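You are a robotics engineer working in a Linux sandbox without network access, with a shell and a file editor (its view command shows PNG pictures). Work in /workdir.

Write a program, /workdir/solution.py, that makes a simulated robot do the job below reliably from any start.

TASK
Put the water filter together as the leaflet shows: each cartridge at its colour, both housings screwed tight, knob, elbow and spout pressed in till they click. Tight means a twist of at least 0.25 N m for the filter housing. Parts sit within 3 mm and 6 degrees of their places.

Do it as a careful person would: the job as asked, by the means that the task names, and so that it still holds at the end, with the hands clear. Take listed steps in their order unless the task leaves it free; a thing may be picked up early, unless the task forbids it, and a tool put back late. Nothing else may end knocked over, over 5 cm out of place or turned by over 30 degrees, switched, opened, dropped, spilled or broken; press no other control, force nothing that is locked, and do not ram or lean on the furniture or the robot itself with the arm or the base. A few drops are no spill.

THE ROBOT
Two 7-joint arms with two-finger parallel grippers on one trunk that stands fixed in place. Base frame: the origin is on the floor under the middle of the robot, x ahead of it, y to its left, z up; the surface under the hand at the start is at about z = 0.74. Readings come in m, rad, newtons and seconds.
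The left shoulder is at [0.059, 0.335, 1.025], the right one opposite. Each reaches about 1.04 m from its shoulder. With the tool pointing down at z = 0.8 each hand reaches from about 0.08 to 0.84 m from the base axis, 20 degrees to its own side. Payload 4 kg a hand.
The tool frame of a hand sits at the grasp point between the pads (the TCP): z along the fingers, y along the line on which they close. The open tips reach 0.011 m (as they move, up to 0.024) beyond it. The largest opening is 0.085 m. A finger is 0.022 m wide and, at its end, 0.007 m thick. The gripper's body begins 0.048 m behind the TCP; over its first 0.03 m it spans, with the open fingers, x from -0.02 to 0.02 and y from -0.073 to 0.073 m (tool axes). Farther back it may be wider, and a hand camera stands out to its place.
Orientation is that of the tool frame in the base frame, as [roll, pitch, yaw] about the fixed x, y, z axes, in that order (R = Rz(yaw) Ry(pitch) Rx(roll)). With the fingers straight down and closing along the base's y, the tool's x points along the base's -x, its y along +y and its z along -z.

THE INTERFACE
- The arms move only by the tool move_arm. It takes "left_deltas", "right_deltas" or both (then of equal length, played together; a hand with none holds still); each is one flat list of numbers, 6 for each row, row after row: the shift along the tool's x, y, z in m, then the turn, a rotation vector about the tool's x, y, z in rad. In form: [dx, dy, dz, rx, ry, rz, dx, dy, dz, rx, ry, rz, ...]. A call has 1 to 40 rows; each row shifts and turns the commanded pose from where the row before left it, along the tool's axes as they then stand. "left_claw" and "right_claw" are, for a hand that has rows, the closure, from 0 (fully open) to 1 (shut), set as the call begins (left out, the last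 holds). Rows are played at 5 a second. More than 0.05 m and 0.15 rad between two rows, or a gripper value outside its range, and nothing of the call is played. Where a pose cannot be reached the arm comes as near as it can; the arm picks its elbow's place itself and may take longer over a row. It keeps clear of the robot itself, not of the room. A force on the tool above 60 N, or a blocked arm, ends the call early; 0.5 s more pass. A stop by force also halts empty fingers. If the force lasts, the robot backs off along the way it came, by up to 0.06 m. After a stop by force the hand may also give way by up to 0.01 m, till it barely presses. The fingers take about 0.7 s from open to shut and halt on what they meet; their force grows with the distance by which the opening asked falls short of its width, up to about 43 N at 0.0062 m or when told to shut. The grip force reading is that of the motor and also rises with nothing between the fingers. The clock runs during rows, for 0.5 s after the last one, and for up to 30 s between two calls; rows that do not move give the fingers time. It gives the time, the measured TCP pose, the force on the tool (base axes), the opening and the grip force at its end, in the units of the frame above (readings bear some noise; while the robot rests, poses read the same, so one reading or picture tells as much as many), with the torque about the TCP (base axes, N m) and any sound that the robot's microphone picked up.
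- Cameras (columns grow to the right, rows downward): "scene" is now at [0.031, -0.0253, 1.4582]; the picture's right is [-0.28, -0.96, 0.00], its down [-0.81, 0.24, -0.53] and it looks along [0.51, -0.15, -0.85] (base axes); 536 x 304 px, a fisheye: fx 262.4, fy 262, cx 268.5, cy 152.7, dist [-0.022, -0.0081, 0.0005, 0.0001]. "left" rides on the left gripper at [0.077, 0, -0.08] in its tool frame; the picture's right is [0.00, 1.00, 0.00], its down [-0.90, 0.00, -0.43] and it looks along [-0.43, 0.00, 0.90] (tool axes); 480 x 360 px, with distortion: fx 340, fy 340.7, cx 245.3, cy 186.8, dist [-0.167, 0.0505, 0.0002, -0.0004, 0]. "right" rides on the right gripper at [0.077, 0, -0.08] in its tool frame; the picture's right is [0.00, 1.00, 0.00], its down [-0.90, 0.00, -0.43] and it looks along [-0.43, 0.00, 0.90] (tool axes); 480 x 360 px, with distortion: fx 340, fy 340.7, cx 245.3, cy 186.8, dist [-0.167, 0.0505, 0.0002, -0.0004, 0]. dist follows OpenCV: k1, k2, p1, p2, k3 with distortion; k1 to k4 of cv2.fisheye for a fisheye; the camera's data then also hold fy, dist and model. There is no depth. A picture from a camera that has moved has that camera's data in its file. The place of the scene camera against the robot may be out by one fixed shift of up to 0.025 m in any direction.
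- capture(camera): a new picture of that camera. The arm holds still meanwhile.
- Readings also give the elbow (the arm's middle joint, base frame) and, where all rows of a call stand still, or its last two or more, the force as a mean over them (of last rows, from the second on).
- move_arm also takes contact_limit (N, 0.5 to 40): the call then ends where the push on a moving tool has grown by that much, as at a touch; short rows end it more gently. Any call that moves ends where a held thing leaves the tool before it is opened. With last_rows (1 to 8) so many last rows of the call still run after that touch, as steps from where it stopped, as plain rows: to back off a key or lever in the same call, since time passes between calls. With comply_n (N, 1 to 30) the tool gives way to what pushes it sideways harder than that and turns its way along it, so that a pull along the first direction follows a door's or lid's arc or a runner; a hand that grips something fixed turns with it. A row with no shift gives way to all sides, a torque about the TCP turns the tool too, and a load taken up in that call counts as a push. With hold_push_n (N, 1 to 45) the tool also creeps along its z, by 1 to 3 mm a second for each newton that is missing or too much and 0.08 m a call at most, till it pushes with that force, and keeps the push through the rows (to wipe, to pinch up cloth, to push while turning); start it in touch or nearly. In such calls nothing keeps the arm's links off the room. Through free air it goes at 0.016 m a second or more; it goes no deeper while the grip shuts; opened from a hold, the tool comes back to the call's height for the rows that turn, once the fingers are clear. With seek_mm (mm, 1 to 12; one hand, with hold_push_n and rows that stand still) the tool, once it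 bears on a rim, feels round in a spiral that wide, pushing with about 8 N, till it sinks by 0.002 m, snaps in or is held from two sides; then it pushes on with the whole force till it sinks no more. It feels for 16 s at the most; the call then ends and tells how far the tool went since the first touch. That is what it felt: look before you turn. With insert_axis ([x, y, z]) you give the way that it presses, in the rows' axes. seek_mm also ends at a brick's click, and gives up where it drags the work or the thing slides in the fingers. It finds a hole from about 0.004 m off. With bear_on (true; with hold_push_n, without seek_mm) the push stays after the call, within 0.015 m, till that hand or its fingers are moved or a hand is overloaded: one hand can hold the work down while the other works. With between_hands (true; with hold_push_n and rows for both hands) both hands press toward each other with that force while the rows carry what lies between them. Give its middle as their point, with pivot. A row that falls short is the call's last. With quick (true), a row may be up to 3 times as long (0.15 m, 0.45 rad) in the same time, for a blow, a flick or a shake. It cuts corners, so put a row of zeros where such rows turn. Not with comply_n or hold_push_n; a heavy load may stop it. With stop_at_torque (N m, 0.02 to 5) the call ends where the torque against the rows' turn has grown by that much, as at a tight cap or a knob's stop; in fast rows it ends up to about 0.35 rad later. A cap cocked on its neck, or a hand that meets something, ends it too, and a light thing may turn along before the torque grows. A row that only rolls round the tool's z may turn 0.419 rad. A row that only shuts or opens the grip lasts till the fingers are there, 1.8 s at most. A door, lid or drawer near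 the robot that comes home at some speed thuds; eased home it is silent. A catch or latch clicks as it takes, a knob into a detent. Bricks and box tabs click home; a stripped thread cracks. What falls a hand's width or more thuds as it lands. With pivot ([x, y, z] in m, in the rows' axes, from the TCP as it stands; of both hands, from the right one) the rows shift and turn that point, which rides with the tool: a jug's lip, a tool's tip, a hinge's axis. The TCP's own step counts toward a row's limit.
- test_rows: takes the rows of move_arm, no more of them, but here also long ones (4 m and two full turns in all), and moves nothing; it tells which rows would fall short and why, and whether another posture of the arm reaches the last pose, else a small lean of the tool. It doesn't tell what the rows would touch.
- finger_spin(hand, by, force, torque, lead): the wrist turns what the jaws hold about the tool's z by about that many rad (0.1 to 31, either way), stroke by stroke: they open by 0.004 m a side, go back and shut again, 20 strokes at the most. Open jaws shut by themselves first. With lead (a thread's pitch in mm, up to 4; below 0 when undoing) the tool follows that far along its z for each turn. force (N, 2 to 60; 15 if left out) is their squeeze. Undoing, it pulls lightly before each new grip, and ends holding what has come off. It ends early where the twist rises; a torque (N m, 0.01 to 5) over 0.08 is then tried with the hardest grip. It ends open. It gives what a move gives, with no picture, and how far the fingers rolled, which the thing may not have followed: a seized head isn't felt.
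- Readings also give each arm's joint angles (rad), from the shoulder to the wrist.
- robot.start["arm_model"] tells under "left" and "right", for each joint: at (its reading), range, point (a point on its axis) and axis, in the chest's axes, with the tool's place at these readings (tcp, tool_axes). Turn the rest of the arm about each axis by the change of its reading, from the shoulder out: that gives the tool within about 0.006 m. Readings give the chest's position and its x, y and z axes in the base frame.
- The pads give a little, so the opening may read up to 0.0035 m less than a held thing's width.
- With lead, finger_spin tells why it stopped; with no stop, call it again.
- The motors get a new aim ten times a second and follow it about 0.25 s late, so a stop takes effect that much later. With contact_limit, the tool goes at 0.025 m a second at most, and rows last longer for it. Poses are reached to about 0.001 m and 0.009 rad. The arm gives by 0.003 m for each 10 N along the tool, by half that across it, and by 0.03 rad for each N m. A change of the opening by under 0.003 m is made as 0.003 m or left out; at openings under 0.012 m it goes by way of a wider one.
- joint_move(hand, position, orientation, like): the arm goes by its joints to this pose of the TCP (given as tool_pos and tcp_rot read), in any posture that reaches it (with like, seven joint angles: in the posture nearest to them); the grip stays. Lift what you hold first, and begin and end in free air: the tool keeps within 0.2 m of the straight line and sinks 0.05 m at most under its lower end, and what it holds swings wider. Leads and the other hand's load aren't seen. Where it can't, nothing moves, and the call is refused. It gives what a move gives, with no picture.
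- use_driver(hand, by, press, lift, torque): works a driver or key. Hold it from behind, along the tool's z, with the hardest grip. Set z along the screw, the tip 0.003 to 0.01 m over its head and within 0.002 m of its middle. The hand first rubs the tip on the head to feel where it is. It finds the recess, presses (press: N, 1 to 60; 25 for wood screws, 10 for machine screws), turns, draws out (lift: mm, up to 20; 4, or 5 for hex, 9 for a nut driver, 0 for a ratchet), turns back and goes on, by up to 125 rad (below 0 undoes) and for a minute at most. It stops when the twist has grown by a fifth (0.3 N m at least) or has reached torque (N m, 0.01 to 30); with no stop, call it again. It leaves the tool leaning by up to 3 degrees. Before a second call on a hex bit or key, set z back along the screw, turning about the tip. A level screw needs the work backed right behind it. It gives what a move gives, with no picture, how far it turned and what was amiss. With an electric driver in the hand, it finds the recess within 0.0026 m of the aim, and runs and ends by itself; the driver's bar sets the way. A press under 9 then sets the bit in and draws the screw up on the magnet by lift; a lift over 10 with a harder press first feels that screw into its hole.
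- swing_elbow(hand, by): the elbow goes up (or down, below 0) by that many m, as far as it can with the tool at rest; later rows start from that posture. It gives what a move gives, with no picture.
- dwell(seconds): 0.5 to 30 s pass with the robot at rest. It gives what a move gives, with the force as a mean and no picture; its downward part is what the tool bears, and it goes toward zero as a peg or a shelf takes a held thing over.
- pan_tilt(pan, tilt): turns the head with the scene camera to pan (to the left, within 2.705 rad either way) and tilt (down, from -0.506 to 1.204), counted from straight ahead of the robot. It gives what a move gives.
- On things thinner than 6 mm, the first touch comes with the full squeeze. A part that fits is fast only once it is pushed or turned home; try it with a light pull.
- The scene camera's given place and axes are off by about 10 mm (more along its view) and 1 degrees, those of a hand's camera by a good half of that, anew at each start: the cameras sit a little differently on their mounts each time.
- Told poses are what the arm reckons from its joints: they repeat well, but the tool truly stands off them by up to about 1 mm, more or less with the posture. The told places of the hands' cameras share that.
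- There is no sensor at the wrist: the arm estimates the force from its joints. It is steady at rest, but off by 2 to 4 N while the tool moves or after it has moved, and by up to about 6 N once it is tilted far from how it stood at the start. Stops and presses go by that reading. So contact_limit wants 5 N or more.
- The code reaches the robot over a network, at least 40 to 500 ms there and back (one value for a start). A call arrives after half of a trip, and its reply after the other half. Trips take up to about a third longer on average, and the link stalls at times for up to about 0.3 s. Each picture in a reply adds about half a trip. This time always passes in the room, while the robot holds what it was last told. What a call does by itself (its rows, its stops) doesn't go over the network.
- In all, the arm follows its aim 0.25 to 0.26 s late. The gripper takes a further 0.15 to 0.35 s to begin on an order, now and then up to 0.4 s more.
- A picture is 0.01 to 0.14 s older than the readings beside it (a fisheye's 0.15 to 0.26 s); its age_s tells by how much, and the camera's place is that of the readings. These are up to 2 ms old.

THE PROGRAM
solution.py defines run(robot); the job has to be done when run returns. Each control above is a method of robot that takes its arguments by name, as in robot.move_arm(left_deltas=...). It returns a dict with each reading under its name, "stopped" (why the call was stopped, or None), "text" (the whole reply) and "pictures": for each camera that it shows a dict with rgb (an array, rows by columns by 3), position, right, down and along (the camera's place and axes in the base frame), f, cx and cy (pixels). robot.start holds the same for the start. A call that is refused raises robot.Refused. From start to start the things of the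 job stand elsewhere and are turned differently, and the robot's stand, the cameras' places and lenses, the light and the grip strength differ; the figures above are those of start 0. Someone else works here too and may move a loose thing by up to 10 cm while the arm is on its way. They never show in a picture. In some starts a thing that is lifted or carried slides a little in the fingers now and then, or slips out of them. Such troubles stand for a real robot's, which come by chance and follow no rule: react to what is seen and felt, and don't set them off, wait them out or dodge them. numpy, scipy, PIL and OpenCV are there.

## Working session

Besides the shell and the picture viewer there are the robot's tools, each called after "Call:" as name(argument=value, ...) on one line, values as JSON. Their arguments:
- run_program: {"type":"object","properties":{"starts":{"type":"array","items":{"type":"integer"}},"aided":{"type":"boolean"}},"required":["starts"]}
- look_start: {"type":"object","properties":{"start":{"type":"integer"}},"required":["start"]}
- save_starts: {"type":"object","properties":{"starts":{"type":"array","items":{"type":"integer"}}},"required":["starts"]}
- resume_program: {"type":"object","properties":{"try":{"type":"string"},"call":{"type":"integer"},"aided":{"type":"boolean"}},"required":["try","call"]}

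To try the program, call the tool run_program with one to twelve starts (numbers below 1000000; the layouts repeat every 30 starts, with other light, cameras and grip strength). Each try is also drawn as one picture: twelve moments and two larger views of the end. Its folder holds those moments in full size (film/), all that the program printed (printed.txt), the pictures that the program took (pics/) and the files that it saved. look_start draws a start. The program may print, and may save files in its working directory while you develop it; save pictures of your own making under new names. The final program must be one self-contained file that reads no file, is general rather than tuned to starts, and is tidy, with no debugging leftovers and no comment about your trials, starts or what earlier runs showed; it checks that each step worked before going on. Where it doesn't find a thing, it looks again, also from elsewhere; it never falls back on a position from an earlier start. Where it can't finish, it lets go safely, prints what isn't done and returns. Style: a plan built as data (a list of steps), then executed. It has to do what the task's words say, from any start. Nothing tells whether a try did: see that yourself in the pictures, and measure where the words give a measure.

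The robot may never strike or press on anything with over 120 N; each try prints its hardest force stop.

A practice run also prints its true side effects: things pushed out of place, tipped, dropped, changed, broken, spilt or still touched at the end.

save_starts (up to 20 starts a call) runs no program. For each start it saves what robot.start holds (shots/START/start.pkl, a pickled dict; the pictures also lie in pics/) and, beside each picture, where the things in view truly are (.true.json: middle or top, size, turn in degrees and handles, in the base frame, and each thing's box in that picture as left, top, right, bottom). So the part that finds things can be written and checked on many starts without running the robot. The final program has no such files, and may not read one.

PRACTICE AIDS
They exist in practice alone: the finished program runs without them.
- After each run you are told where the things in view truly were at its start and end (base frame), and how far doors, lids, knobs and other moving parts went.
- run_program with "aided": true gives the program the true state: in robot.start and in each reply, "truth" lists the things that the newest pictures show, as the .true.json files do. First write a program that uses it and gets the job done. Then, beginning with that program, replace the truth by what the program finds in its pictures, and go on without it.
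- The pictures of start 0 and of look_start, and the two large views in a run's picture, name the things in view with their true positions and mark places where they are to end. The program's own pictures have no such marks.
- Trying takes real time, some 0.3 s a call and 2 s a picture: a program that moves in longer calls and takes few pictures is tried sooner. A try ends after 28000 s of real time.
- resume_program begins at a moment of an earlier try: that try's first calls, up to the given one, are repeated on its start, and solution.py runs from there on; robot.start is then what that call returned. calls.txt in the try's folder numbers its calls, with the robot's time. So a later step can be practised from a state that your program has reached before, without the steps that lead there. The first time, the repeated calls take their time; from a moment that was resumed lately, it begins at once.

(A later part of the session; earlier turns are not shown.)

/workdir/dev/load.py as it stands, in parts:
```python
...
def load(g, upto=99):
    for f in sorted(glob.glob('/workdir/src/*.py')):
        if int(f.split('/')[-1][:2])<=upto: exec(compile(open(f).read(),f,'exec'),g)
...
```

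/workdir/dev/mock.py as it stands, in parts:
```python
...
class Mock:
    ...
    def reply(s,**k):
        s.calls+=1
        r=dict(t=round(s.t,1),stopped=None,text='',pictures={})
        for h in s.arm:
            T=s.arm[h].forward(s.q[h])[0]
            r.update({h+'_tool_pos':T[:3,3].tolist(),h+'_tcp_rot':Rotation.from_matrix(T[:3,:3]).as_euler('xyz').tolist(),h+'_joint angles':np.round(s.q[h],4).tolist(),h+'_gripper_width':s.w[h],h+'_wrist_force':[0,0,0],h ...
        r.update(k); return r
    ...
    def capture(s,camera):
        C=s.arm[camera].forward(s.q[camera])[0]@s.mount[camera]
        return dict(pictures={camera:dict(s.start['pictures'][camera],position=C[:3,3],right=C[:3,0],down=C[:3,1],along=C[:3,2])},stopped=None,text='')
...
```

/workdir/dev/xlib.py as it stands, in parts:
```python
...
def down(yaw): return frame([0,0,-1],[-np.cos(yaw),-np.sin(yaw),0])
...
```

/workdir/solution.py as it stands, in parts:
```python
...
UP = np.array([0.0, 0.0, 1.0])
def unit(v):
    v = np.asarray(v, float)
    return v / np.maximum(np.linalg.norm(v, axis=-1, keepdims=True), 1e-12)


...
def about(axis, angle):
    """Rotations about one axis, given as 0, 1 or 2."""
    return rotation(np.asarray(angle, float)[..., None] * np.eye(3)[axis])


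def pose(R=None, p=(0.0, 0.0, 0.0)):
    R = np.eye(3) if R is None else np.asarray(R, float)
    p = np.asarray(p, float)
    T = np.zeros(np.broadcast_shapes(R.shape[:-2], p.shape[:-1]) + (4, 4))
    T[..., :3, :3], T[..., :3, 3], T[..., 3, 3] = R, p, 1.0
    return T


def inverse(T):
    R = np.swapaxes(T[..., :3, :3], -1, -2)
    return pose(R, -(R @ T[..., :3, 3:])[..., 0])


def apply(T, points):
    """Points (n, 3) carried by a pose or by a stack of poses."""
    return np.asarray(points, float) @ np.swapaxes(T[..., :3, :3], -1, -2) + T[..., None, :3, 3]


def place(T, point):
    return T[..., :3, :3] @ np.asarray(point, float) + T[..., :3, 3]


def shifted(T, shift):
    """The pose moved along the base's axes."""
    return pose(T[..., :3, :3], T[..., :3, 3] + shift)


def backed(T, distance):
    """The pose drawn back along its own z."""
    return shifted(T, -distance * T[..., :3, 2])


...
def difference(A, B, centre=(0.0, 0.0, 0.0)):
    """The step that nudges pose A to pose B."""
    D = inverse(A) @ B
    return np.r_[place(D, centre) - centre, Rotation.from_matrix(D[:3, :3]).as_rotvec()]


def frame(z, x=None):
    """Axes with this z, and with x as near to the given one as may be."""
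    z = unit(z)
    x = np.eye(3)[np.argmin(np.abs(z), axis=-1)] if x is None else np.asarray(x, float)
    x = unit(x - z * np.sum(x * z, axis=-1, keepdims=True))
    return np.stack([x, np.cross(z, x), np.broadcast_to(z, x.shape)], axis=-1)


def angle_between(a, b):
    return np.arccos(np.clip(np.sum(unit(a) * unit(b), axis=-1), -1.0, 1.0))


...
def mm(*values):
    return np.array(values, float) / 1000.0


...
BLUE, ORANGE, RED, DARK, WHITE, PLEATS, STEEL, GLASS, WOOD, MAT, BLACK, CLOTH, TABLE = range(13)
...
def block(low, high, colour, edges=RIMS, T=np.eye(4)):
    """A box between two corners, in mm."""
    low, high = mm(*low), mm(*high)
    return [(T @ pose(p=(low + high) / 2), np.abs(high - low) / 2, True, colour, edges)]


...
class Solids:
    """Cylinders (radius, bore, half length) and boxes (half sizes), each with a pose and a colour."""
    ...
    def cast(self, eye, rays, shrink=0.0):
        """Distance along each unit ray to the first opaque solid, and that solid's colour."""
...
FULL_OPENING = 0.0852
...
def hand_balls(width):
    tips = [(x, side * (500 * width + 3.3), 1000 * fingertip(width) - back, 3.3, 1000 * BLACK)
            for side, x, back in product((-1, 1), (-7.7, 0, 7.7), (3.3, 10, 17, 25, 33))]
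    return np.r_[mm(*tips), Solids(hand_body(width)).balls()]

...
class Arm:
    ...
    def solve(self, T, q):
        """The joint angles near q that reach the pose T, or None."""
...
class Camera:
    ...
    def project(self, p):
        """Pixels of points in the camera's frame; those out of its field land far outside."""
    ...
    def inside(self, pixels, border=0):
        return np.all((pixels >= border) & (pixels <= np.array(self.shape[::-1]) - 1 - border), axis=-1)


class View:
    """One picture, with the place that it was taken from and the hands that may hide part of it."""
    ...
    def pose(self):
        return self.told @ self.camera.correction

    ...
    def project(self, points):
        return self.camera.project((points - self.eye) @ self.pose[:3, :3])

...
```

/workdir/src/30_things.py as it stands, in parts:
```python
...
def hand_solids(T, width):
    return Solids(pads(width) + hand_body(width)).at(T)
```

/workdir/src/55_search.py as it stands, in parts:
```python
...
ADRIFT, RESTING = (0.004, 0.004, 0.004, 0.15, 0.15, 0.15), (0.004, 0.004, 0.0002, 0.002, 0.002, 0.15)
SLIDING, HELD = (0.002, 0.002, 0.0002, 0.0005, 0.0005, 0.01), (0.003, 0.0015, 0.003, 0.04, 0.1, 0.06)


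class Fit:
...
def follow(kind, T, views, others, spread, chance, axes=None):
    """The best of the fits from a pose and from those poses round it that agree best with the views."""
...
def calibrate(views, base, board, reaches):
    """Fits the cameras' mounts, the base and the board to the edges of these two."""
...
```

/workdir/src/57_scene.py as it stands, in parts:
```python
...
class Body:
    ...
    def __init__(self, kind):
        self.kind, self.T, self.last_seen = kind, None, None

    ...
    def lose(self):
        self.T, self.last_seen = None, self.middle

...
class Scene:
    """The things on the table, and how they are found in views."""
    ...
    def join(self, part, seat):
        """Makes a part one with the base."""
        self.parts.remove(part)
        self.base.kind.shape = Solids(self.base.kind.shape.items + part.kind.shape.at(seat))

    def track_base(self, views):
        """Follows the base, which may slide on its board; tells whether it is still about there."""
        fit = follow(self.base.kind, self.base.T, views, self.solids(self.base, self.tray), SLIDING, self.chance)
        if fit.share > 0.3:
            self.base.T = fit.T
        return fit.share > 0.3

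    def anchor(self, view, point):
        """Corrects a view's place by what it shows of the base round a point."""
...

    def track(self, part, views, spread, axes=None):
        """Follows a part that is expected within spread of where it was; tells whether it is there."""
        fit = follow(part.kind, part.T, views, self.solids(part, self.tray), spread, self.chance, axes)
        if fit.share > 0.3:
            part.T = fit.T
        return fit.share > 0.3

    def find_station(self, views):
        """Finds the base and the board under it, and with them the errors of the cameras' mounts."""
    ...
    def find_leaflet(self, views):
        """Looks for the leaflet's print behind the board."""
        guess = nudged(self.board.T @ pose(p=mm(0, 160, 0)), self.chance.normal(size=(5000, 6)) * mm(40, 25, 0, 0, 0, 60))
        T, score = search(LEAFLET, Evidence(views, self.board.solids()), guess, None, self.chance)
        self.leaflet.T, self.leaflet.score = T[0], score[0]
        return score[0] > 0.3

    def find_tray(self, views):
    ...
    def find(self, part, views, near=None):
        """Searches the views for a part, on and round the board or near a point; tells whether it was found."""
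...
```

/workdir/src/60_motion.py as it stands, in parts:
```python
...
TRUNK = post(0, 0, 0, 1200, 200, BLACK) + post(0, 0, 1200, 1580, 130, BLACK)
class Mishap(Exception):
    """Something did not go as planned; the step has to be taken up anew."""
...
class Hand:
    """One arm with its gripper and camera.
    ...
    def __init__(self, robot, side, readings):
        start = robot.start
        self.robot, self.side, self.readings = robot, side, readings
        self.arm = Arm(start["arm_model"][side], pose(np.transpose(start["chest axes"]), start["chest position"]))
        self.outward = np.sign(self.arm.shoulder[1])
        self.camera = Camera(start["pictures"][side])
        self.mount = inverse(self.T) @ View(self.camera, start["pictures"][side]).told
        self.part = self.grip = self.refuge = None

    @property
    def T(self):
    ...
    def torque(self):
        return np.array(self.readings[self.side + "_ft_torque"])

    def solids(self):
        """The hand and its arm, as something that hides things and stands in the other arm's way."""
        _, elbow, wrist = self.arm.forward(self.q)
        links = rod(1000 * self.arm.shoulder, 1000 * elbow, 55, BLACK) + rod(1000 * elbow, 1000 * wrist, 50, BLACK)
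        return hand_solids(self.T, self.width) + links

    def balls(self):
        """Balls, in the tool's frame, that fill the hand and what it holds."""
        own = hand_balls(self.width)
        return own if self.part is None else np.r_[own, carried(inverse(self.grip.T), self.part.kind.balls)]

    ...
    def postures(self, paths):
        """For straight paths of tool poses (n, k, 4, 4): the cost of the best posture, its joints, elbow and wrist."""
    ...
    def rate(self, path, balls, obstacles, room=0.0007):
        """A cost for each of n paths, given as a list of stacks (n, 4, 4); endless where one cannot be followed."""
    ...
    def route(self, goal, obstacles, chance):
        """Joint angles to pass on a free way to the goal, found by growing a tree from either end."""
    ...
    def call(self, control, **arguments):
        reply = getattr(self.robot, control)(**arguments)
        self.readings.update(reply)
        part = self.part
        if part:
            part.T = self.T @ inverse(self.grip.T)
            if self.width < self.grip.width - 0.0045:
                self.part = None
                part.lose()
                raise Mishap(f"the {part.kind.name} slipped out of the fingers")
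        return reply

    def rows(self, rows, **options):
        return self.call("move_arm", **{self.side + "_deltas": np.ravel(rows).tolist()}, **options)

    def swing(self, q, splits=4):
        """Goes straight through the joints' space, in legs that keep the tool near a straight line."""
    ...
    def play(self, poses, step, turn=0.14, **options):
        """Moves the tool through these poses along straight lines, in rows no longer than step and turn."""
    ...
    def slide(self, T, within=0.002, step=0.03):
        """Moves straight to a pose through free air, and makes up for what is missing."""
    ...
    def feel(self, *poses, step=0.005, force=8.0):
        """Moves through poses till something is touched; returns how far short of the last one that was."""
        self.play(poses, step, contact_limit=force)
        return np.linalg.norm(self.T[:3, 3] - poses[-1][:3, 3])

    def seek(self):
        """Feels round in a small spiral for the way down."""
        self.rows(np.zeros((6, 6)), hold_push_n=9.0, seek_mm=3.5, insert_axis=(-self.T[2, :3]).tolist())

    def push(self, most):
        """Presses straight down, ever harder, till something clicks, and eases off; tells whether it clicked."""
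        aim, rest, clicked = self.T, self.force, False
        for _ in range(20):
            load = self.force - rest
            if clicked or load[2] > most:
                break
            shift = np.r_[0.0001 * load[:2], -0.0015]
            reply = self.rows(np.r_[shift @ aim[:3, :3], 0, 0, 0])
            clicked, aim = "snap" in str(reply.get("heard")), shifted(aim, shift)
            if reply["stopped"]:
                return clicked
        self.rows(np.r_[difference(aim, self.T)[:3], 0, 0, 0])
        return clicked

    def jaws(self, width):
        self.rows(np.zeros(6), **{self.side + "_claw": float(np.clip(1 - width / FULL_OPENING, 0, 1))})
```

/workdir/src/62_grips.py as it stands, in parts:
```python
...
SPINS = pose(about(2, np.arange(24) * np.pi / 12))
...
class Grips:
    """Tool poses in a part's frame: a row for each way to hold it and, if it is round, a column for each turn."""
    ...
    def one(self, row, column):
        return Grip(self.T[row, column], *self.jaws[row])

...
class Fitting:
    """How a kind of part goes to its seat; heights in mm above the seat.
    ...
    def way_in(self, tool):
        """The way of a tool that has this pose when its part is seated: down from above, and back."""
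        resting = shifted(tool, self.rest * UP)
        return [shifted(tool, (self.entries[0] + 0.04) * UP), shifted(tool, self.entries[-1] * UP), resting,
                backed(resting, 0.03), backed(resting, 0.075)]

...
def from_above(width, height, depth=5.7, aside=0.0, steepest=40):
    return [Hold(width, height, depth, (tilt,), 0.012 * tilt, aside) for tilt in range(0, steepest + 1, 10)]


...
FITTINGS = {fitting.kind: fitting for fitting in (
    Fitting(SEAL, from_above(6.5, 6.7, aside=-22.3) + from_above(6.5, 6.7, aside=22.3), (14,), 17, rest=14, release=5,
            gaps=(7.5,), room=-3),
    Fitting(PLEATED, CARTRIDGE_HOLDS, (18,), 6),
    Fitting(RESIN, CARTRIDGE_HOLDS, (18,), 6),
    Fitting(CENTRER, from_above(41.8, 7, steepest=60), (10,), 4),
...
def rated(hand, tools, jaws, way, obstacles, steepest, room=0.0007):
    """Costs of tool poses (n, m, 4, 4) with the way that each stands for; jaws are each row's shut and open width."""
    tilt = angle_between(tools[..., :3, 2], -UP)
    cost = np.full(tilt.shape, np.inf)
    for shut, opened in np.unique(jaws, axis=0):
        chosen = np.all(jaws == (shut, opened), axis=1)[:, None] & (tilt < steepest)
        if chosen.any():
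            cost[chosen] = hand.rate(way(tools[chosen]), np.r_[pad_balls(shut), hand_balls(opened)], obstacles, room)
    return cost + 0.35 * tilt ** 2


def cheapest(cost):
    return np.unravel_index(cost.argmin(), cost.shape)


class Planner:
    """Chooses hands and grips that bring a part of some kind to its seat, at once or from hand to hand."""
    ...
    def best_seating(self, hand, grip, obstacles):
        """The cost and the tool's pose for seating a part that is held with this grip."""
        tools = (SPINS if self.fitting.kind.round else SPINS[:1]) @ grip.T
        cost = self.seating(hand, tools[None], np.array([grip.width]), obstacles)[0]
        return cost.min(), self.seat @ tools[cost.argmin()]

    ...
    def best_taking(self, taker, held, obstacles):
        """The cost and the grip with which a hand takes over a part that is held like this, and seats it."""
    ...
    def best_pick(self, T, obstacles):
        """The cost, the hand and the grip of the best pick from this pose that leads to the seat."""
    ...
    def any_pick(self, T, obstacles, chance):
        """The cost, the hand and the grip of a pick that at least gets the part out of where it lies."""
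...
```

```bash
cd /workdir; python3 - <<'E'
def sub(f,a,b):
    s=open(f).read(); assert s.count(a)==1,(f,a,s.count(a)); open(f,'w').write(s.replace(a,b))
f='src/60_motion.py'
sub(f,'''        self.part = self.grip = self.refuge = None
''','''        self.part = self.grip = self.refuge = None
        self.opening, self.clicks = FULL_OPENING, 0
''')
sub(f,'''        part = self.part
        if part:''','''        self.clicks += "snap" in str(reply.get("heard"))
        part = self.part
        if part:''')
sub(f,'''eases off; tells whether it clicked."""
        aim, rest, clicked = self.T, self.force, False''','''eases off."""
        aim, rest, clicks = self.T, self.force, self.clicks''')
sub(f,'if clicked or load[2] > most:','if self.clicks > clicks or load[2] > most:')
sub(f,'''            reply = self.rows(np.r_[shift @ aim[:3, :3], 0, 0, 0])
            clicked, aim = "snap" in str(reply.get("heard")), shifted(aim, shift)
            if reply["stopped"]:
                return clicked
''','''            if self.rows(np.r_[shift @ aim[:3, :3], 0, 0, 0])["stopped"]:
                return
            aim = shifted(aim, shift)
''')
sub(f,'''0, 0, 0])
        return clicked
''','''0, 0, 0])
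''')
sub(f,'''    def jaws(self, width):
''','''    def shut(self, width):
        """Grips something that should be this wide."""
        self.rows(np.zeros(6), **{self.side + "_claw": 1.0})
        if abs(self.width - width) > 0.004:
            raise Mishap(f"the {self.side} hand closed to {1000 * self.width:.0f} mm, not to {1000 * width:.0f} mm")

    def jaws(self, width):
        self.opening = width
''')
f='src/57_scene.py'
sub(f,'self.kind, self.T, self.last_seen = kind, None, None','self.kind, self.T, self.last_seen, self.fast = kind, None, None, False')
sub(f,'''    def track(self, part, views, spread, axes=None):
        """Follows a part that is expected within spread of where it was; tells whether it is there."""
        fit = follow(part.kind, part.T, views, self.solids(part, self.tray), spread, self.chance, axes)
        if fit.share > 0.3:''','''    def track(self, part, views, spread, axes=None, elsewhere=()):
        """Follows a part that is expected within spread of where it was, or elsewhere; tells whether it is there."""
        others = self.solids(part, self.tray)
        fit = max((follow(part.kind, T, views, others, spread, self.chance, axes) for T in (part.T, *elsewhere)),
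                  key=lambda fit: fit.share)
        if fit.share < 0.5:
            wider = follow(part.kind, part.T, views, others, np.multiply(spread, 3), self.chance, axes)
            fit = wider if wider.share > fit.share + 0.1 else fit
        if fit.share > 0.3:''')
E
cat > src/70_lookout.py <<'E'
# ---------------------------------------------------------------- going places and looking

LEEWAY = mm((0, 0, 0), (-50, 0, 0), (-100, 0, 0), (0, 50, 0), (0, -50, 0), (0, 0, 40), (-60, 0, 40), (50, 0, 0),
            (-150, 0, 40))
DOME = np.array([distance * np.array([np.cos(up) * np.cos(around), np.cos(up) * np.sin(around), np.sin(up)])
                 for distance, up, around in product((0.21, 0.28), np.radians([25, 40, 55, 72]), np.arange(16) * np.pi / 8)])


class Lookout:
    """The two hands, as they move about over the scene and take pictures of it."""

    def __init__(self, robot):
        readings = dict(robot.start)
        self.robot, self.chance = robot, np.random.default_rng(0)
        self.hands = [Hand(robot, side, readings) for side in ("left", "right")]
        self.scene = Scene(self.chance)
        self.unseen = []

    def other(self, hand):
        return self.hands[1 - self.hands.index(hand)]

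    def fixtures(self, *without):
        return Solids(TRUNK + self.unseen + self.scene.solids(*without))

    def obstacles(self, hand, more=()):
        return Solids(self.fixtures(hand.part).items + self.other(hand).solids() + list(more))

    def keep_above(self, height):
        """Sets the height under which things may stand that have not been found."""
        self.unseen = block((200, -900, 0), (1300, 900, 1000 * height), TABLE, 0) if height else []

    def travel(self, hand, way):
        """Takes a hand to the first of some poses, in a posture from which it can go on through the rest."""
        cost, q, _, _ = hand.postures(np.array([way]))
        q = hand.arm.solve(way[0], q[0, 0]) if np.isfinite(cost[0]) else None
        if q is None:
            raise Mishap(f"the {hand.side} hand does not reach that far")
        route, hand.refuge = hand.route(q, self.obstacles(hand), self.chance), None
        for q in route:
            hand.swing(q)
        hand.refuge = hand.T

    def park(self, hand):
        spot = mm(400, 480 * hand.outward, 1130)
        if np.linalg.norm(hand.T[:3, 3] - spot) > 0.02:
            T = pose(frame(-UP, (1, 0, 0)), spot) @ SPINS
            self.travel(hand, [T[hand.postures(T[:, None])[0].argmin()]])

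    def view(self, hand):
        picture = self.robot.capture(camera=hand.side)["pictures"][hand.side]
        return View(hand.camera, picture, hand.T, hand.solids() + self.other(hand).solids())

    def aim_camera(self, hand, target, eyes, costs, keep_clear=()):
        """Takes a hand's camera to the best of some places, facing the target; tells whether there was one."""
        rolls = SPINS[::2]
        T = (pose(frame(target - eyes), eyes)[:, None] @ rolls @ inverse(hand.mount)).reshape(-1, 4, 4)
        cost = hand.rate([T], hand.balls(), self.obstacles(hand, keep_clear), 0.015) + np.repeat(costs, len(rolls))
        if np.isfinite(cost.min()):
            self.travel(hand, [T[cost.argmin()]])
        return np.isfinite(cost.min())

    def tour(self, hand, stops):
        """The views from about these pairs of a target and an eye."""
        return [self.view(hand) for target, eye in stops
                if self.aim_camera(hand, target, eye + LEEWAY, 5 * np.linalg.norm(LEEWAY, axis=1))]

    def watch(self, hand, points, eyes_so_far, keep_clear=(), scale=1.0):
        """Takes a camera to where it sees some points freely, and from another side than the other eyes did."""
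        target = np.mean(points, axis=0)
        spots = (np.array(points)[:, None] + 0.015 * np.r_[np.eye(3), -np.eye(3)[:2]]).reshape(-1, 3)
        eyes, things = target + scale * DOME, Solids(self.scene.solids())
        hands = Solids(self.other(hand).solids() + list(keep_clear))
        costs = 3 * np.linalg.norm(DOME, axis=1) + 0.5 * unit(DOME)[:, 2]
        for k, eye in enumerate(eyes):
            rays, reach = unit(spots - eye), np.linalg.norm(spots - eye, axis=1)
            costs[k] += 3 * np.mean((things.cast(eye, rays)[0] < reach - 0.04) | (hands.cast(eye, rays)[0] < reach))
        for eye in eyes_so_far:
            costs += 1.5 * (unit(DOME) @ unit(eye - target)) ** 2
        return self.aim_camera(hand, target, eyes, costs, keep_clear)

    def wide_views(self, aside=0.0):
        stops = mm(((680, 50, 750), (480, 180, 1170)), ((740, 280, 750), (600, 180, 1150)),
                   ((520, 300, 750), (520, 440, 1170))) + aside * self.chance.normal(size=(3, 2, 3)) * (1, 1, 0)
        return [view for hand in self.hands for view in self.tour(hand, stops * (1, hand.outward, 1))]

    def close_views(self):
        """Views of both ends of the board, and of the base."""
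        views, board = [], self.scene.board.T
        for hand in self.hands:
            side, middle = np.array([1, hand.outward, 1]), board[:3, 3]
            far, near = apply(board, mm((230, -130, 10), (230, 80, 10)) * (np.sign(board[1, 0]) * hand.outward, 1, 1))
            stops = [(far, far + mm(-100, 80, 320) * side), (near, near + mm(40, -100, 320) * side)]
            stops += [(middle + mm(0, 30, 50) * side, middle + eye * side)
                      for eye in mm((0, -80, 270), (-80, 80, 270), (30, 150, 260))]
            views += self.tour(hand, stops)
            self.park(hand)
        return views

    def survey(self):
        """Finds the station, what stands round it and the loose parts."""
        scene = self.scene
        for hand in self.hands:
            if hand.T[2, 3] < 1.06:
                hand.slide(shifted(hand.T, (1.07 - hand.T[2, 3]) * UP))
        self.keep_above(1.012)
        for aside in (0.0, 0.04, 0.08):
            views = self.wide_views(aside)
            if scene.find_station(views) and scene.find_leaflet(views):
                break
        else:
            raise Mishap("the filter's base and its leaflet were not found")
        self.keep_above(0.905)
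        views += self.close_views()
        scene.base.T, scene.board.T, _ = calibrate(views, scene.base.T, scene.board.T, (4, 3, 2, 2))
        scene.find_tray(views)
        for part in scene.parts:
            scene.find(part, views)
        self.keep_above(None)

    def views_round(self, point, count):
        """Views of a point from several sides."""
        views = []
        for hand in sorted(self.hands, key=lambda hand: -hand.outward * point[1]):
            self.park(self.other(hand))
            while len(views) < count and self.watch(hand, [point], [view.eye for view in views], scale=1.35):
                views.append(self.view(hand))
            if views:
                break
        return views

    def find_lost(self):
        """Looks for the parts whose places are not known: round where each was last seen, and then all over."""
        scene = self.scene
        for part in [part for part in scene.parts if part.T is None]:
            self.keep_above(0.86)
            views, near = [], part.last_seen
            if near is not None:
                near, part.last_seen = np.r_[near[:2], TABLE_HEIGHT + 0.03], None
                views = self.views_round(near, 3)
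            if not (views and scene.find(part, views, near)):
                for hand in self.hands:
                    self.park(hand)
                scene.find(part, views + self.wide_views(0.03) + self.close_views())
            self.keep_above(None)
            if part.T is None:
                raise Mishap(f"a {part.kind.name} was not found")


E
cat > src/75_job.py <<'E'
# ---------------------------------------------------------------- the work

STROKE, TIGHT = 2.1, 0.5


def deviation(T, seat, kind):
    """How far a pose is from a seat: sideways, upwards and in its turn."""
    shift, turn = np.split(difference(seat, T), 2)
    return np.hypot(*shift[:2]), shift[2], angle_between(T[:3, 2], seat[:3, 2]) if kind.round else np.linalg.norm(turn)


class Job(Lookout):
    """Takes the parts up and fits them to the base."""

    def seat_of(self, step):
        return self.scene.base.T @ pose(p=mm(*step.seat))

    def look_at_base(self, hands, point):
        """Views from these hands, each corrected by what it shows of the base."""
        views = [view for view in map(self.view, hands) if view.camera.inside(view.project(point))]
        if not (views and self.scene.track_base(views)):
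            raise Mishap("the base is not where it was")
        for view in views:
            self.scene.anchor(view, point)
        return views

    # Picking up, passing on and putting down.

    def close_in(self, hand, part, grip, distances, locate):
        """Nears a part along the fingers, measuring its place anew before each leg, and grips it."""
        for distance in distances:
            locate()
            if hand.feel(backed(part.T @ grip.T, distance)) > 0.004:
                raise Mishap(f"the {hand.side} hand met something on its way to the {part.kind.name}")
        hand.shut(grip.width)

    def take(self, hand, part, grip):
        way_out, views, planned = FITTINGS[part.kind].way_out, [], part.T

        def locate():
            views.append(self.view(hand))
            if not self.scene.track(part, views, LYING):
                part.lose()
                raise Mishap(f"the {part.kind.name} is not where it was")
            if np.linalg.norm(part.middle - place(planned, part.kind.middle)) > 0.007:
                raise Mishap(f"the {part.kind.name} has moved")

        self.park(self.other(hand))
        hand.jaws(grip.opening)
        self.travel(hand, way_out(part.T @ grip.T))
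        self.close_in(hand, part, grip, (0.035, -0.001 if part.kind in (SEAL, CENTRER) else 0.0), locate)
        part.rest, part.fast = part.T[:3, :3], False
        hand.part, hand.grip, hand.refuge = part, grip, way_out(hand.T)[-1]
        hand.slide(hand.refuge, within=0.004)

    def let_go(self, hand, release):
        hand.part = None
        hand.jaws(hand.grip.width + release)
        hand.refuge = backed(hand.T, 0.075)
        hand.slide(hand.refuge, within=0.004)

    def measure_grip(self, hand, views):
        part = hand.part
        if not self.scene.track(part, views, HELD, hand.T[:3, :3]):
            raise Mishap(f"the {part.kind.name} cannot be made out in the fingers")
        hand.grip = hand.grip._replace(T=inverse(part.T) @ hand.T)

    def hand_over(self, giver, grip):
        """Holds the part out, so that the other hand takes it with this grip."""
        taker, part, count = self.other(giver), giver.part, 4000
        spots = pose(Rotation.random(count, self.chance).as_matrix(),
                     self.chance.uniform(mm(430, -150, 880), mm(700, 150, 1080), (count, 3)))
        ways = {giver: lambda T: [T, backed(T, 0.075)], taker: lambda T: [backed(T, 0.09), T]}
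        cost = 3 * spots[:, 2, 3]
        for hand, held in (giver, giver.grip), (taker, grip):
            usable = np.isfinite(cost)
            tools = spots[usable] @ held.T
            cost[usable] += rated(hand, tools[None], [held[1:]], ways[hand], self.fixtures(part), 1.9, 0.03)[0]
            cost[usable] += 10 * np.maximum(0.15 - hand.outward * backed(tools, hand.arm.hand)[:, 1, 3], 0)
        if not np.isfinite(cost.min()):
            raise Mishap("the hands find no place to meet")
        self.park(taker)
        self.travel(giver, ways[giver](spots[cost.argmin()] @ giver.grip.T))
        taker.jaws(grip.opening)
        self.travel(taker, ways[taker](part.T @ grip.T))
        self.close_in(taker, part, grip, (0.03, 0.0), lambda: self.measure_grip(giver, list(map(self.view, self.hands))))
        taker.part, taker.grip, taker.refuge = part, grip, None
        self.let_go(giver, FITTINGS[part.kind].release)

    def set_down(self, hand, planner=None):
        """Lays the held part on a free spot of the board; with a planner, on one from which it can be fitted."""
        part, board, count = hand.part, self.scene.board, 1500
        kind, fitting, upright = part.kind, FITTINGS[part.kind], self.chance.random(count) < 0.3
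        R = about(2, self.chance.uniform(-np.pi, np.pi, count)) @ np.where(upright[:, None, None], np.eye(3), part.rest)
        T = pose(R, apply(board.T, self.chance.uniform(mm(-260, -120, 0), mm(260, 80, 0), (count, 3))) - R @ kind.middle)
        lowest = (apply(T, kind.balls[:, :3])[..., 2] - kind.balls[:, 3]).min(axis=1)
        T = shifted(T, (board.T[2, 3] + BOARD_TOP / 1000 + 0.002 - lowest)[:, None] * UP)
        obstacles = self.fixtures(part)
        around = Solids(self.scene.solids(part, board)[1:] + board.solids()[2:])
        room = (around.distance(apply(T, kind.balls[:, :3]), 0.1) - kind.balls[:, 3]).min(axis=1)
        cost = rated(hand, (T @ hand.grip.T)[None], [hand.grip[1:]], fitting.way_out, obstacles, 1.65, 0.0)[0]
        cost += np.where(room > 0.015, -15 * room, np.inf) + upright * (3.0 if kind.stem else 0.3)
        cost += 4 * np.linalg.norm(T[:, :2, 3] - mm(550, 0), axis=1) + self.chance.random(count) * 0.5
        best = [k for k in np.argsort(cost)[:6] if np.isfinite(cost[k])]
        if not best:
            raise Mishap(f"there is no free spot for the {kind.name}")
        spot = T[next((k for k in best if planner and np.isfinite(planner.best_pick(T[k], obstacles)[0])), best[0])]
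        tool = spot @ hand.grip.T
        self.park(self.other(hand))
        self.travel(hand, fitting.way_out(tool)[::-1])
        hand.feel(shifted(tool, -0.003 * UP))
        self.let_go(hand, fitting.release)
        if not self.scene.track(part, [self.view(hand)], ADRIFT):
            part.lose()

    # Fitting.

    def fetch(self, step, planner):
        """Picks up the part of the step's kind that suits its seat best; returns the hand that holds it."""
        options = []
        for part in (part for part in self.scene.parts if part.kind is step.kind):
            cost, hand, grip = planner.best_pick(part.T, self.fixtures(part))
            if hand is None:
                cost, hand, grip = planner.any_pick(part.T, self.fixtures(part), self.chance)
                cost += 10
            towards_seat = np.sign(step.seat[0]) * place(inverse(self.scene.base.T), part.middle)[0]
            options.append((cost - 6 * towards_seat, hand, part, grip))
        _, hand, part, grip = min(options, key=lambda option: option[0])
        if hand is None:
            part.lose()
            raise Mishap(f"there is no way to grip the {part.kind.name}")
        self.take(hand, part, grip)
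        return hand

    def bring(self, step):
        """Gets a part to the step's seat, passing it from hand to hand or laying it down anew if need be."""
        planner = Planner(self.hands, FITTINGS[step.kind], self.seat_of(step))
        for _ in range(5):
            hand = next((hand for hand in self.hands if hand.part), None)
            if hand is None:
                self.find_lost()
                hand = self.fetch(step, planner)
            part, obstacles = hand.part, self.fixtures(hand.part)
            cost, tool = planner.best_seating(hand, hand.grip, obstacles)
            passing, grip = planner.best_taking(self.other(hand), hand.grip, obstacles) if cost > 1.5 else (np.inf, None)
            if passing < cost:
                self.hand_over(hand, grip)
            elif np.isfinite(cost):
                self.insert(hand, step, tool)
                return part
            else:
                self.set_down(hand, planner)
        raise Mishap(f"the {step.kind.name} could not be got into a grip that fits")

    def line_up(self, hand, step, height):
        """Brings the held part right over its seat, at this height; returns the tool's pose that would seat it."""
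        part, fitting = hand.part, FITTINGS[step.kind]
        for _ in range(5):
            self.measure_grip(hand, self.look_at_base(self.hands, place(self.seat_of(step), height * UP)))
            seat = self.seat_of(step)
            if part.kind.round:
                seat = pose(frame(seat[:3, 2], part.T[:3, 0]), seat[:3, 3])
            tool = seat @ hand.grip.T
            aside, above, turn = deviation(part.T, seat, part.kind)
            if aside < 0.0007 and turn < 0.03 and above < height + 0.004:
                break
            cost = hand.rate([T[None] for T in fitting.way_in(tool)], hand_balls(hand.width), self.fixtures(part),
                             fitting.room - 0.002)
            if not np.isfinite(cost[0]):
                raise Mishap(f"the {part.kind.name} has shifted in the fingers")
            hand.feel(shifted(tool, height * UP))
        return tool

    def lower(self, hand, tool, height, enough):
        """Lowers the held part towards this height over its seat, feeling for the way in if it sticks."""
        for seeking in (False, True):
            if seeking:
                hand.seek()
                tool = pose(tool[:3, :3], np.r_[hand.T[:2, 3], tool[2, 3]])
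            hand.feel(shifted(tool, height * UP))
            if hand.T[2, 3] - tool[2, 3] < enough:
                return
        raise Mishap(f"the {hand.part.kind.name} did not go in")

    def insert(self, hand, step, tool):
        part, fitting, watcher, clicks = hand.part, FITTINGS[step.kind], self.other(hand), hand.clicks
        way, seat = fitting.way_in(tool), self.seat_of(step)
        self.park(watcher)
        self.travel(hand, way)
        self.watch(watcher, [place(seat, height * UP) for height in (*fitting.entries, fitting.entries[0] + 0.015)],
                   [(way[1] @ hand.mount)[:3, 3]], [item for T in way[1:] for item in hand_solids(T, hand.width + 0.01)])
        for entry, following in zip(fitting.entries, (*fitting.entries[1:], None)):
            tool = self.line_up(hand, step, entry + 0.004)
            if following:
                self.lower(hand, tool, following + 0.004, following + 0.01)
        self.lower(hand, tool, fitting.rest - 0.003, fitting.sunk)
        if fitting.push and hand.clicks == clicks:
            hand.push(fitting.push)
        part.fast = hand.clicks > clicks
        self.let_go(hand, fitting.release)

    def inspect(self, part, step):
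        """Measures where a part lies that has been let go at its seat."""
        seat = self.seat_of(step)
        views = self.look_at_base(self.hands, place(seat, part.kind.heart))
        if not self.scene.track(part, views, ADRIFT, elsewhere=[self.seat_of(step)]):
            part.lose()
            raise Mishap(f"the {part.kind.name} is not at its seat")

    # Finishing what is on its seat but not yet home.

    def reach_over(self, part, step, height, holds, gap, way=lambda T: [T], preference=lambda T: 0.0):
        """Brings the hand that is best placed just over a part at its seat; returns it and the tool's pose there."""
        grips, seat = Grips(part.kind, holds, (gap,)), shifted(self.seat_of(step), height * UP)
        tools = seat @ grips.T
        costs = np.array([rated(hand, tools, grips.jaws, lambda T: [shifted(T, 0.06 * UP), *way(T)], self.fixtures(part), 0.8)
                          for hand in self.hands]) + grips.cost[:, None] + preference(tools)
        if not np.isfinite(costs.min()):
            raise Mishap(f"no hand reaches the {part.kind.name} at its seat")
        side, *index = cheapest(costs)
        hand, grip = self.hands[side], grips.one(*index)
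        self.park(self.other(hand))
        hand.jaws(grip.opening)
        self.travel(hand, [shifted(seat @ grip.T, 0.06 * UP), *way(seat @ grip.T)])
        if not self.scene.track_base([self.view(hand)]):
            raise Mishap("the base is not where it was")
        return hand, shifted(self.seat_of(step), height * UP) @ grip.T

    def leave(self, hand, part, step):
        """Lifts the hand off a part, and sets the other one to watch it as well."""
        hand.slide(hand.refuge, within=0.004)
        self.watch(self.other(hand), [place(self.seat_of(step), part.kind.heart)], [(hand.T @ hand.mount)[:3, 3]])

    def slip_down(self, part, step):
        """Pushes a sealing ring down round its boss, with a fingertip on its high side and one opposite."""
        lean = part.T[:3, 2] * (1, 1, 0)
        hand, tool = self.reach_over(part, step, 0.0, from_above(45, 9.7, steepest=20), 0,
                                     preference=lambda T: -2 * (T[..., :3, 1] @ unit(lean)) ** 2)
        hand.feel(shifted(tool, 0.02 * UP), shifted(tool, -0.001 * UP), force=12.0)
        self.leave(hand, part, step)

    def click_in(self, part, step):
        """Presses on a part's top with the closed fingertips."""
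        fitting = FITTINGS[part.kind]
        hand, tool = self.reach_over(part, step, 0.0, from_above(0, fitting.top + 5.7, steepest=30), 0)
        clicks = hand.clicks
        hand.feel(shifted(tool, 0.015 * UP), shifted(tool, -0.003 * UP))
        if hand.clicks == clicks:
            hand.push(52.0)
        part.fast = hand.clicks > clicks
        self.leave(hand, part, step)

    def screw_tight(self, part, step):
        """Turns a housing down its thread, stroke by stroke, till it resists."""
        def arc(T, count=5):
            axis = self.seat_of(step)
            return [axis @ pose(about(2, -STROKE * k), -0.0012 * k * UP) @ inverse(axis) @ T for k in np.linspace(0, 1, count)]

        height = deviation(part.T, self.seat_of(step), part.kind)[1]
        hand, tool = self.reach_over(part, step, height, from_above(48.5, 90, 14, steepest=20), 6, arc)
        if hand.feel(shifted(tool, 0.04 * UP), tool) > 0.004:
            raise Mishap("the fingers did not get round the housing")
        stroke, opening = arc(tool, 17), hand.opening
        for _ in range(16):
            hand.shut(0.048)
            idle = hand.torque[2]
            hand.play(stroke[1:], 0.03, stop_at_torque=TIGHT)
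            part.fast = hand.torque[2] - idle > 0.8 * TIGHT
            hand.jaws(opening)
            if part.fast:
                break
            turned = np.argmin([np.linalg.norm(difference(hand.T, T)) for T in stroke])
            hand.play(stroke[turned::-1], 0.03)
        hand.refuge = shifted(hand.T, 0.06 * UP)
        self.leave(hand, part, step)

    # Steps.

    def is_on(self, part, step):
        """Whether a part is on its guide, if not yet home."""
        aside, above, turn = deviation(part.T, self.seat_of(step), part.kind)
        return aside < 0.005 and above < FITTINGS[part.kind].sunk + 0.002 and turn < (0.45 if part.kind is SEAL else 0.1)

    def is_home(self, part, step):
        aside, above, turn = deviation(part.T, self.seat_of(step), part.kind)
        return max(aside, abs(above)) < 0.0025 and turn < 0.1 and (part.fast or not step.fastened)

    def advance(self, step, afresh):
        """Does what a step still lacks, and checks it; afresh, a part that lies on the seat is taken up again."""
        if not any(hand.part for hand in self.hands):
            self.find_lost()
        loose = [part for part in self.scene.parts if all(hand.part is not part for hand in self.hands)]
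        part = next((part for part in loose if part.kind is step.kind and self.is_on(part, step)), None)
        if part is None or not part.fast and (afresh or not step.finish):
            part = self.bring(step)
            self.inspect(part, step)
        if step.finish and self.is_on(part, step) and not self.is_home(part, step):
            step.finish(self, part, step)
            self.inspect(part, step)
        if not self.is_home(part, step):
            raise Mishap(f"the {part.kind.name} is not home")
        self.scene.join(part, pose(p=mm(*step.seat)))

    def recover(self):
        """Takes both hands back into free air."""
        self.keep_above(None)
        for hand in self.hands:
            if hand.part is None and hand.width < hand.opening - 0.002:
                hand.jaws(hand.opening)
            if hand.refuge is not None and np.linalg.norm(hand.T[:3, 3] - hand.refuge[:3, 3]) > 0.005:
                hand.play([hand.refuge], 0.02)

    def withdraw(self):
        """Lays down what is still held, and takes the hands clear."""
        for hand in self.hands:
            if hand.part:
                self.set_down(hand)
        for hand in self.hands:
            self.park(hand)


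E
cat > src/80_plan.py <<'E'
# ---------------------------------------------------------------- the plan

# A seat is given in the base's frame (mm). A fastened part counts as home only after its click or its twist.
Step = namedtuple("Step", "title kind seat finish fastened", defaults=(None, False))
WHITE_BOSS, ORANGE_BOSS = BOSSES["pleated"], BOSSES["resin"]
PLAN = [
    Step("sealing ring round the white boss", SEAL, (*WHITE_BOSS, DECK), Job.slip_down),
    Step("sealing ring round the orange boss", SEAL, (*ORANGE_BOSS, DECK), Job.slip_down),
    Step("pleated cartridge on the white boss", PLEATED, (*WHITE_BOSS, 58)),
    Step("resin cartridge on the orange boss", RESIN, (*ORANGE_BOSS, 58)),
    Step("centring ring on the pleated cartridge", CENTRER, (*WHITE_BOSS, 140)),
    Step("centring ring on the resin cartridge", CENTRER, (*ORANGE_BOSS, 140)),
    Step("housing screwed over the pleated cartridge", HOUSING, (*WHITE_BOSS, 48), Job.screw_tight, True),
    Step("housing screwed over the resin cartridge", HOUSING, (*ORANGE_BOSS, 48), Job.screw_tight, True),
    Step("knob clicked onto the valve", KNOB, (*VALVE, 50), Job.click_in, True),
    Step("elbow clicked into the blue port", ELBOW, (*INLET, 46), Job.click_in, True),
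    Step("spout clicked into the chrome port", SPOUT, (*OUTLET, 46), None, True),
]
ATTEMPTS = 8


def persist(job, title, action, attempts):
    """Tries an action, which is told the attempt's number, till it passes its own checks."""
    for attempt in range(attempts):
        try:
            if attempt:
                job.recover()
            action(attempt)
            return True
        except (Mishap, job.robot.Refused) as trouble:
            print(f"{title}: {trouble}")
    return False


def run(robot):
    job, to_do = Job(robot), list(PLAN)
    if persist(job, "survey", lambda attempt: job.survey(), 2):
        while to_do and persist(job, to_do[0].title, lambda attempt: job.advance(to_do[0], attempt % 3 == 2), ATTEMPTS):
            print("done:", to_do.pop(0).title)
    persist(job, "hands clear", lambda attempt: job.withdraw() if attempt else (job.recover(), job.withdraw()), 3)
    for step in to_do:
        print("not done:", step.title)
E
python3 - <<'E'
def sub(f,a,b):
    s=open(f).read(); assert s.count(a)==1,(f,a,s.count(a)); open(f,'w').write(s.replace(a,b))
sub('src/55_search.py','''0.04, 0.1, 0.06)
''','''0.04, 0.1, 0.06)
LYING = 0.002, 0.002, 0.0008, 0.03, 0.03, 0.06
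''')
sub('src/57_scene.py','self.kind, self.T, self.last_seen, self.fast = kind, None, None, False','self.kind, self.T, self.fast = kind, None, False\n        self.last_seen = self.rest = None')
sub('src/62_grips.py','''    cost = np.full(tilt.shape, np.inf)
''','''    cost, jaws = np.full(tilt.shape, np.inf), np.asarray(jaws)
''')
E
cat > build.sh <<'E'
#!/bin/sh
cd /workdir
if [ -n "$1" ]; then cat src/*.py dev/spy.py $2 > solution.py; else cat src/*.py > solution.py; fi
python3 -c "import ast;ast.parse(open('solution.py').read())" && wc -l solution.py
E
chmod +x build.sh; cat runs/013_start28/calls.txt | head -8; ls runs/013_start28/pics | head -5; python3 -c "
import pickle;d=pickle.load(open('data/0.pkl','rb'));print(d['shots'][2]['truth'][:3])"
```

```text
1 1.4 s move_arm
2 1.7 s capture
3 3.1 s move_arm
4 3.5 s capture
5 6.1 s joint_move
6 6.4 s capture
7 9.7 s joint_move
8 10.0 s capture
000_left.json
000_left.png
000_right.json
000_right.png
000_scene.json
[{'name': 'sealing ring', 'centre': [0.551, 0.265, 0.761], 'size': [0.052, 0.051, 0.004], 'yaw': -90.0, 'tilt': 0, 'foot_top_z': [0.759, 0.763]}, {'name': 'pleated cartridge', 'centre': [0.636, 0.18, 0.798], 'size': [0.034, 0.034, 0.092], 'yaw': -90.0, 'tilt': 0, 'foot_top_z': [0.752, 0.844]}, {'name': 'centring ring', 'centre': [0.715, 0.182, 0.756], 'size': [0.042, 0.041, 0.008], 'yaw': -145.0, 'tilt': 0, 'foot_top_z': [0.752, 0.76]}]
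```

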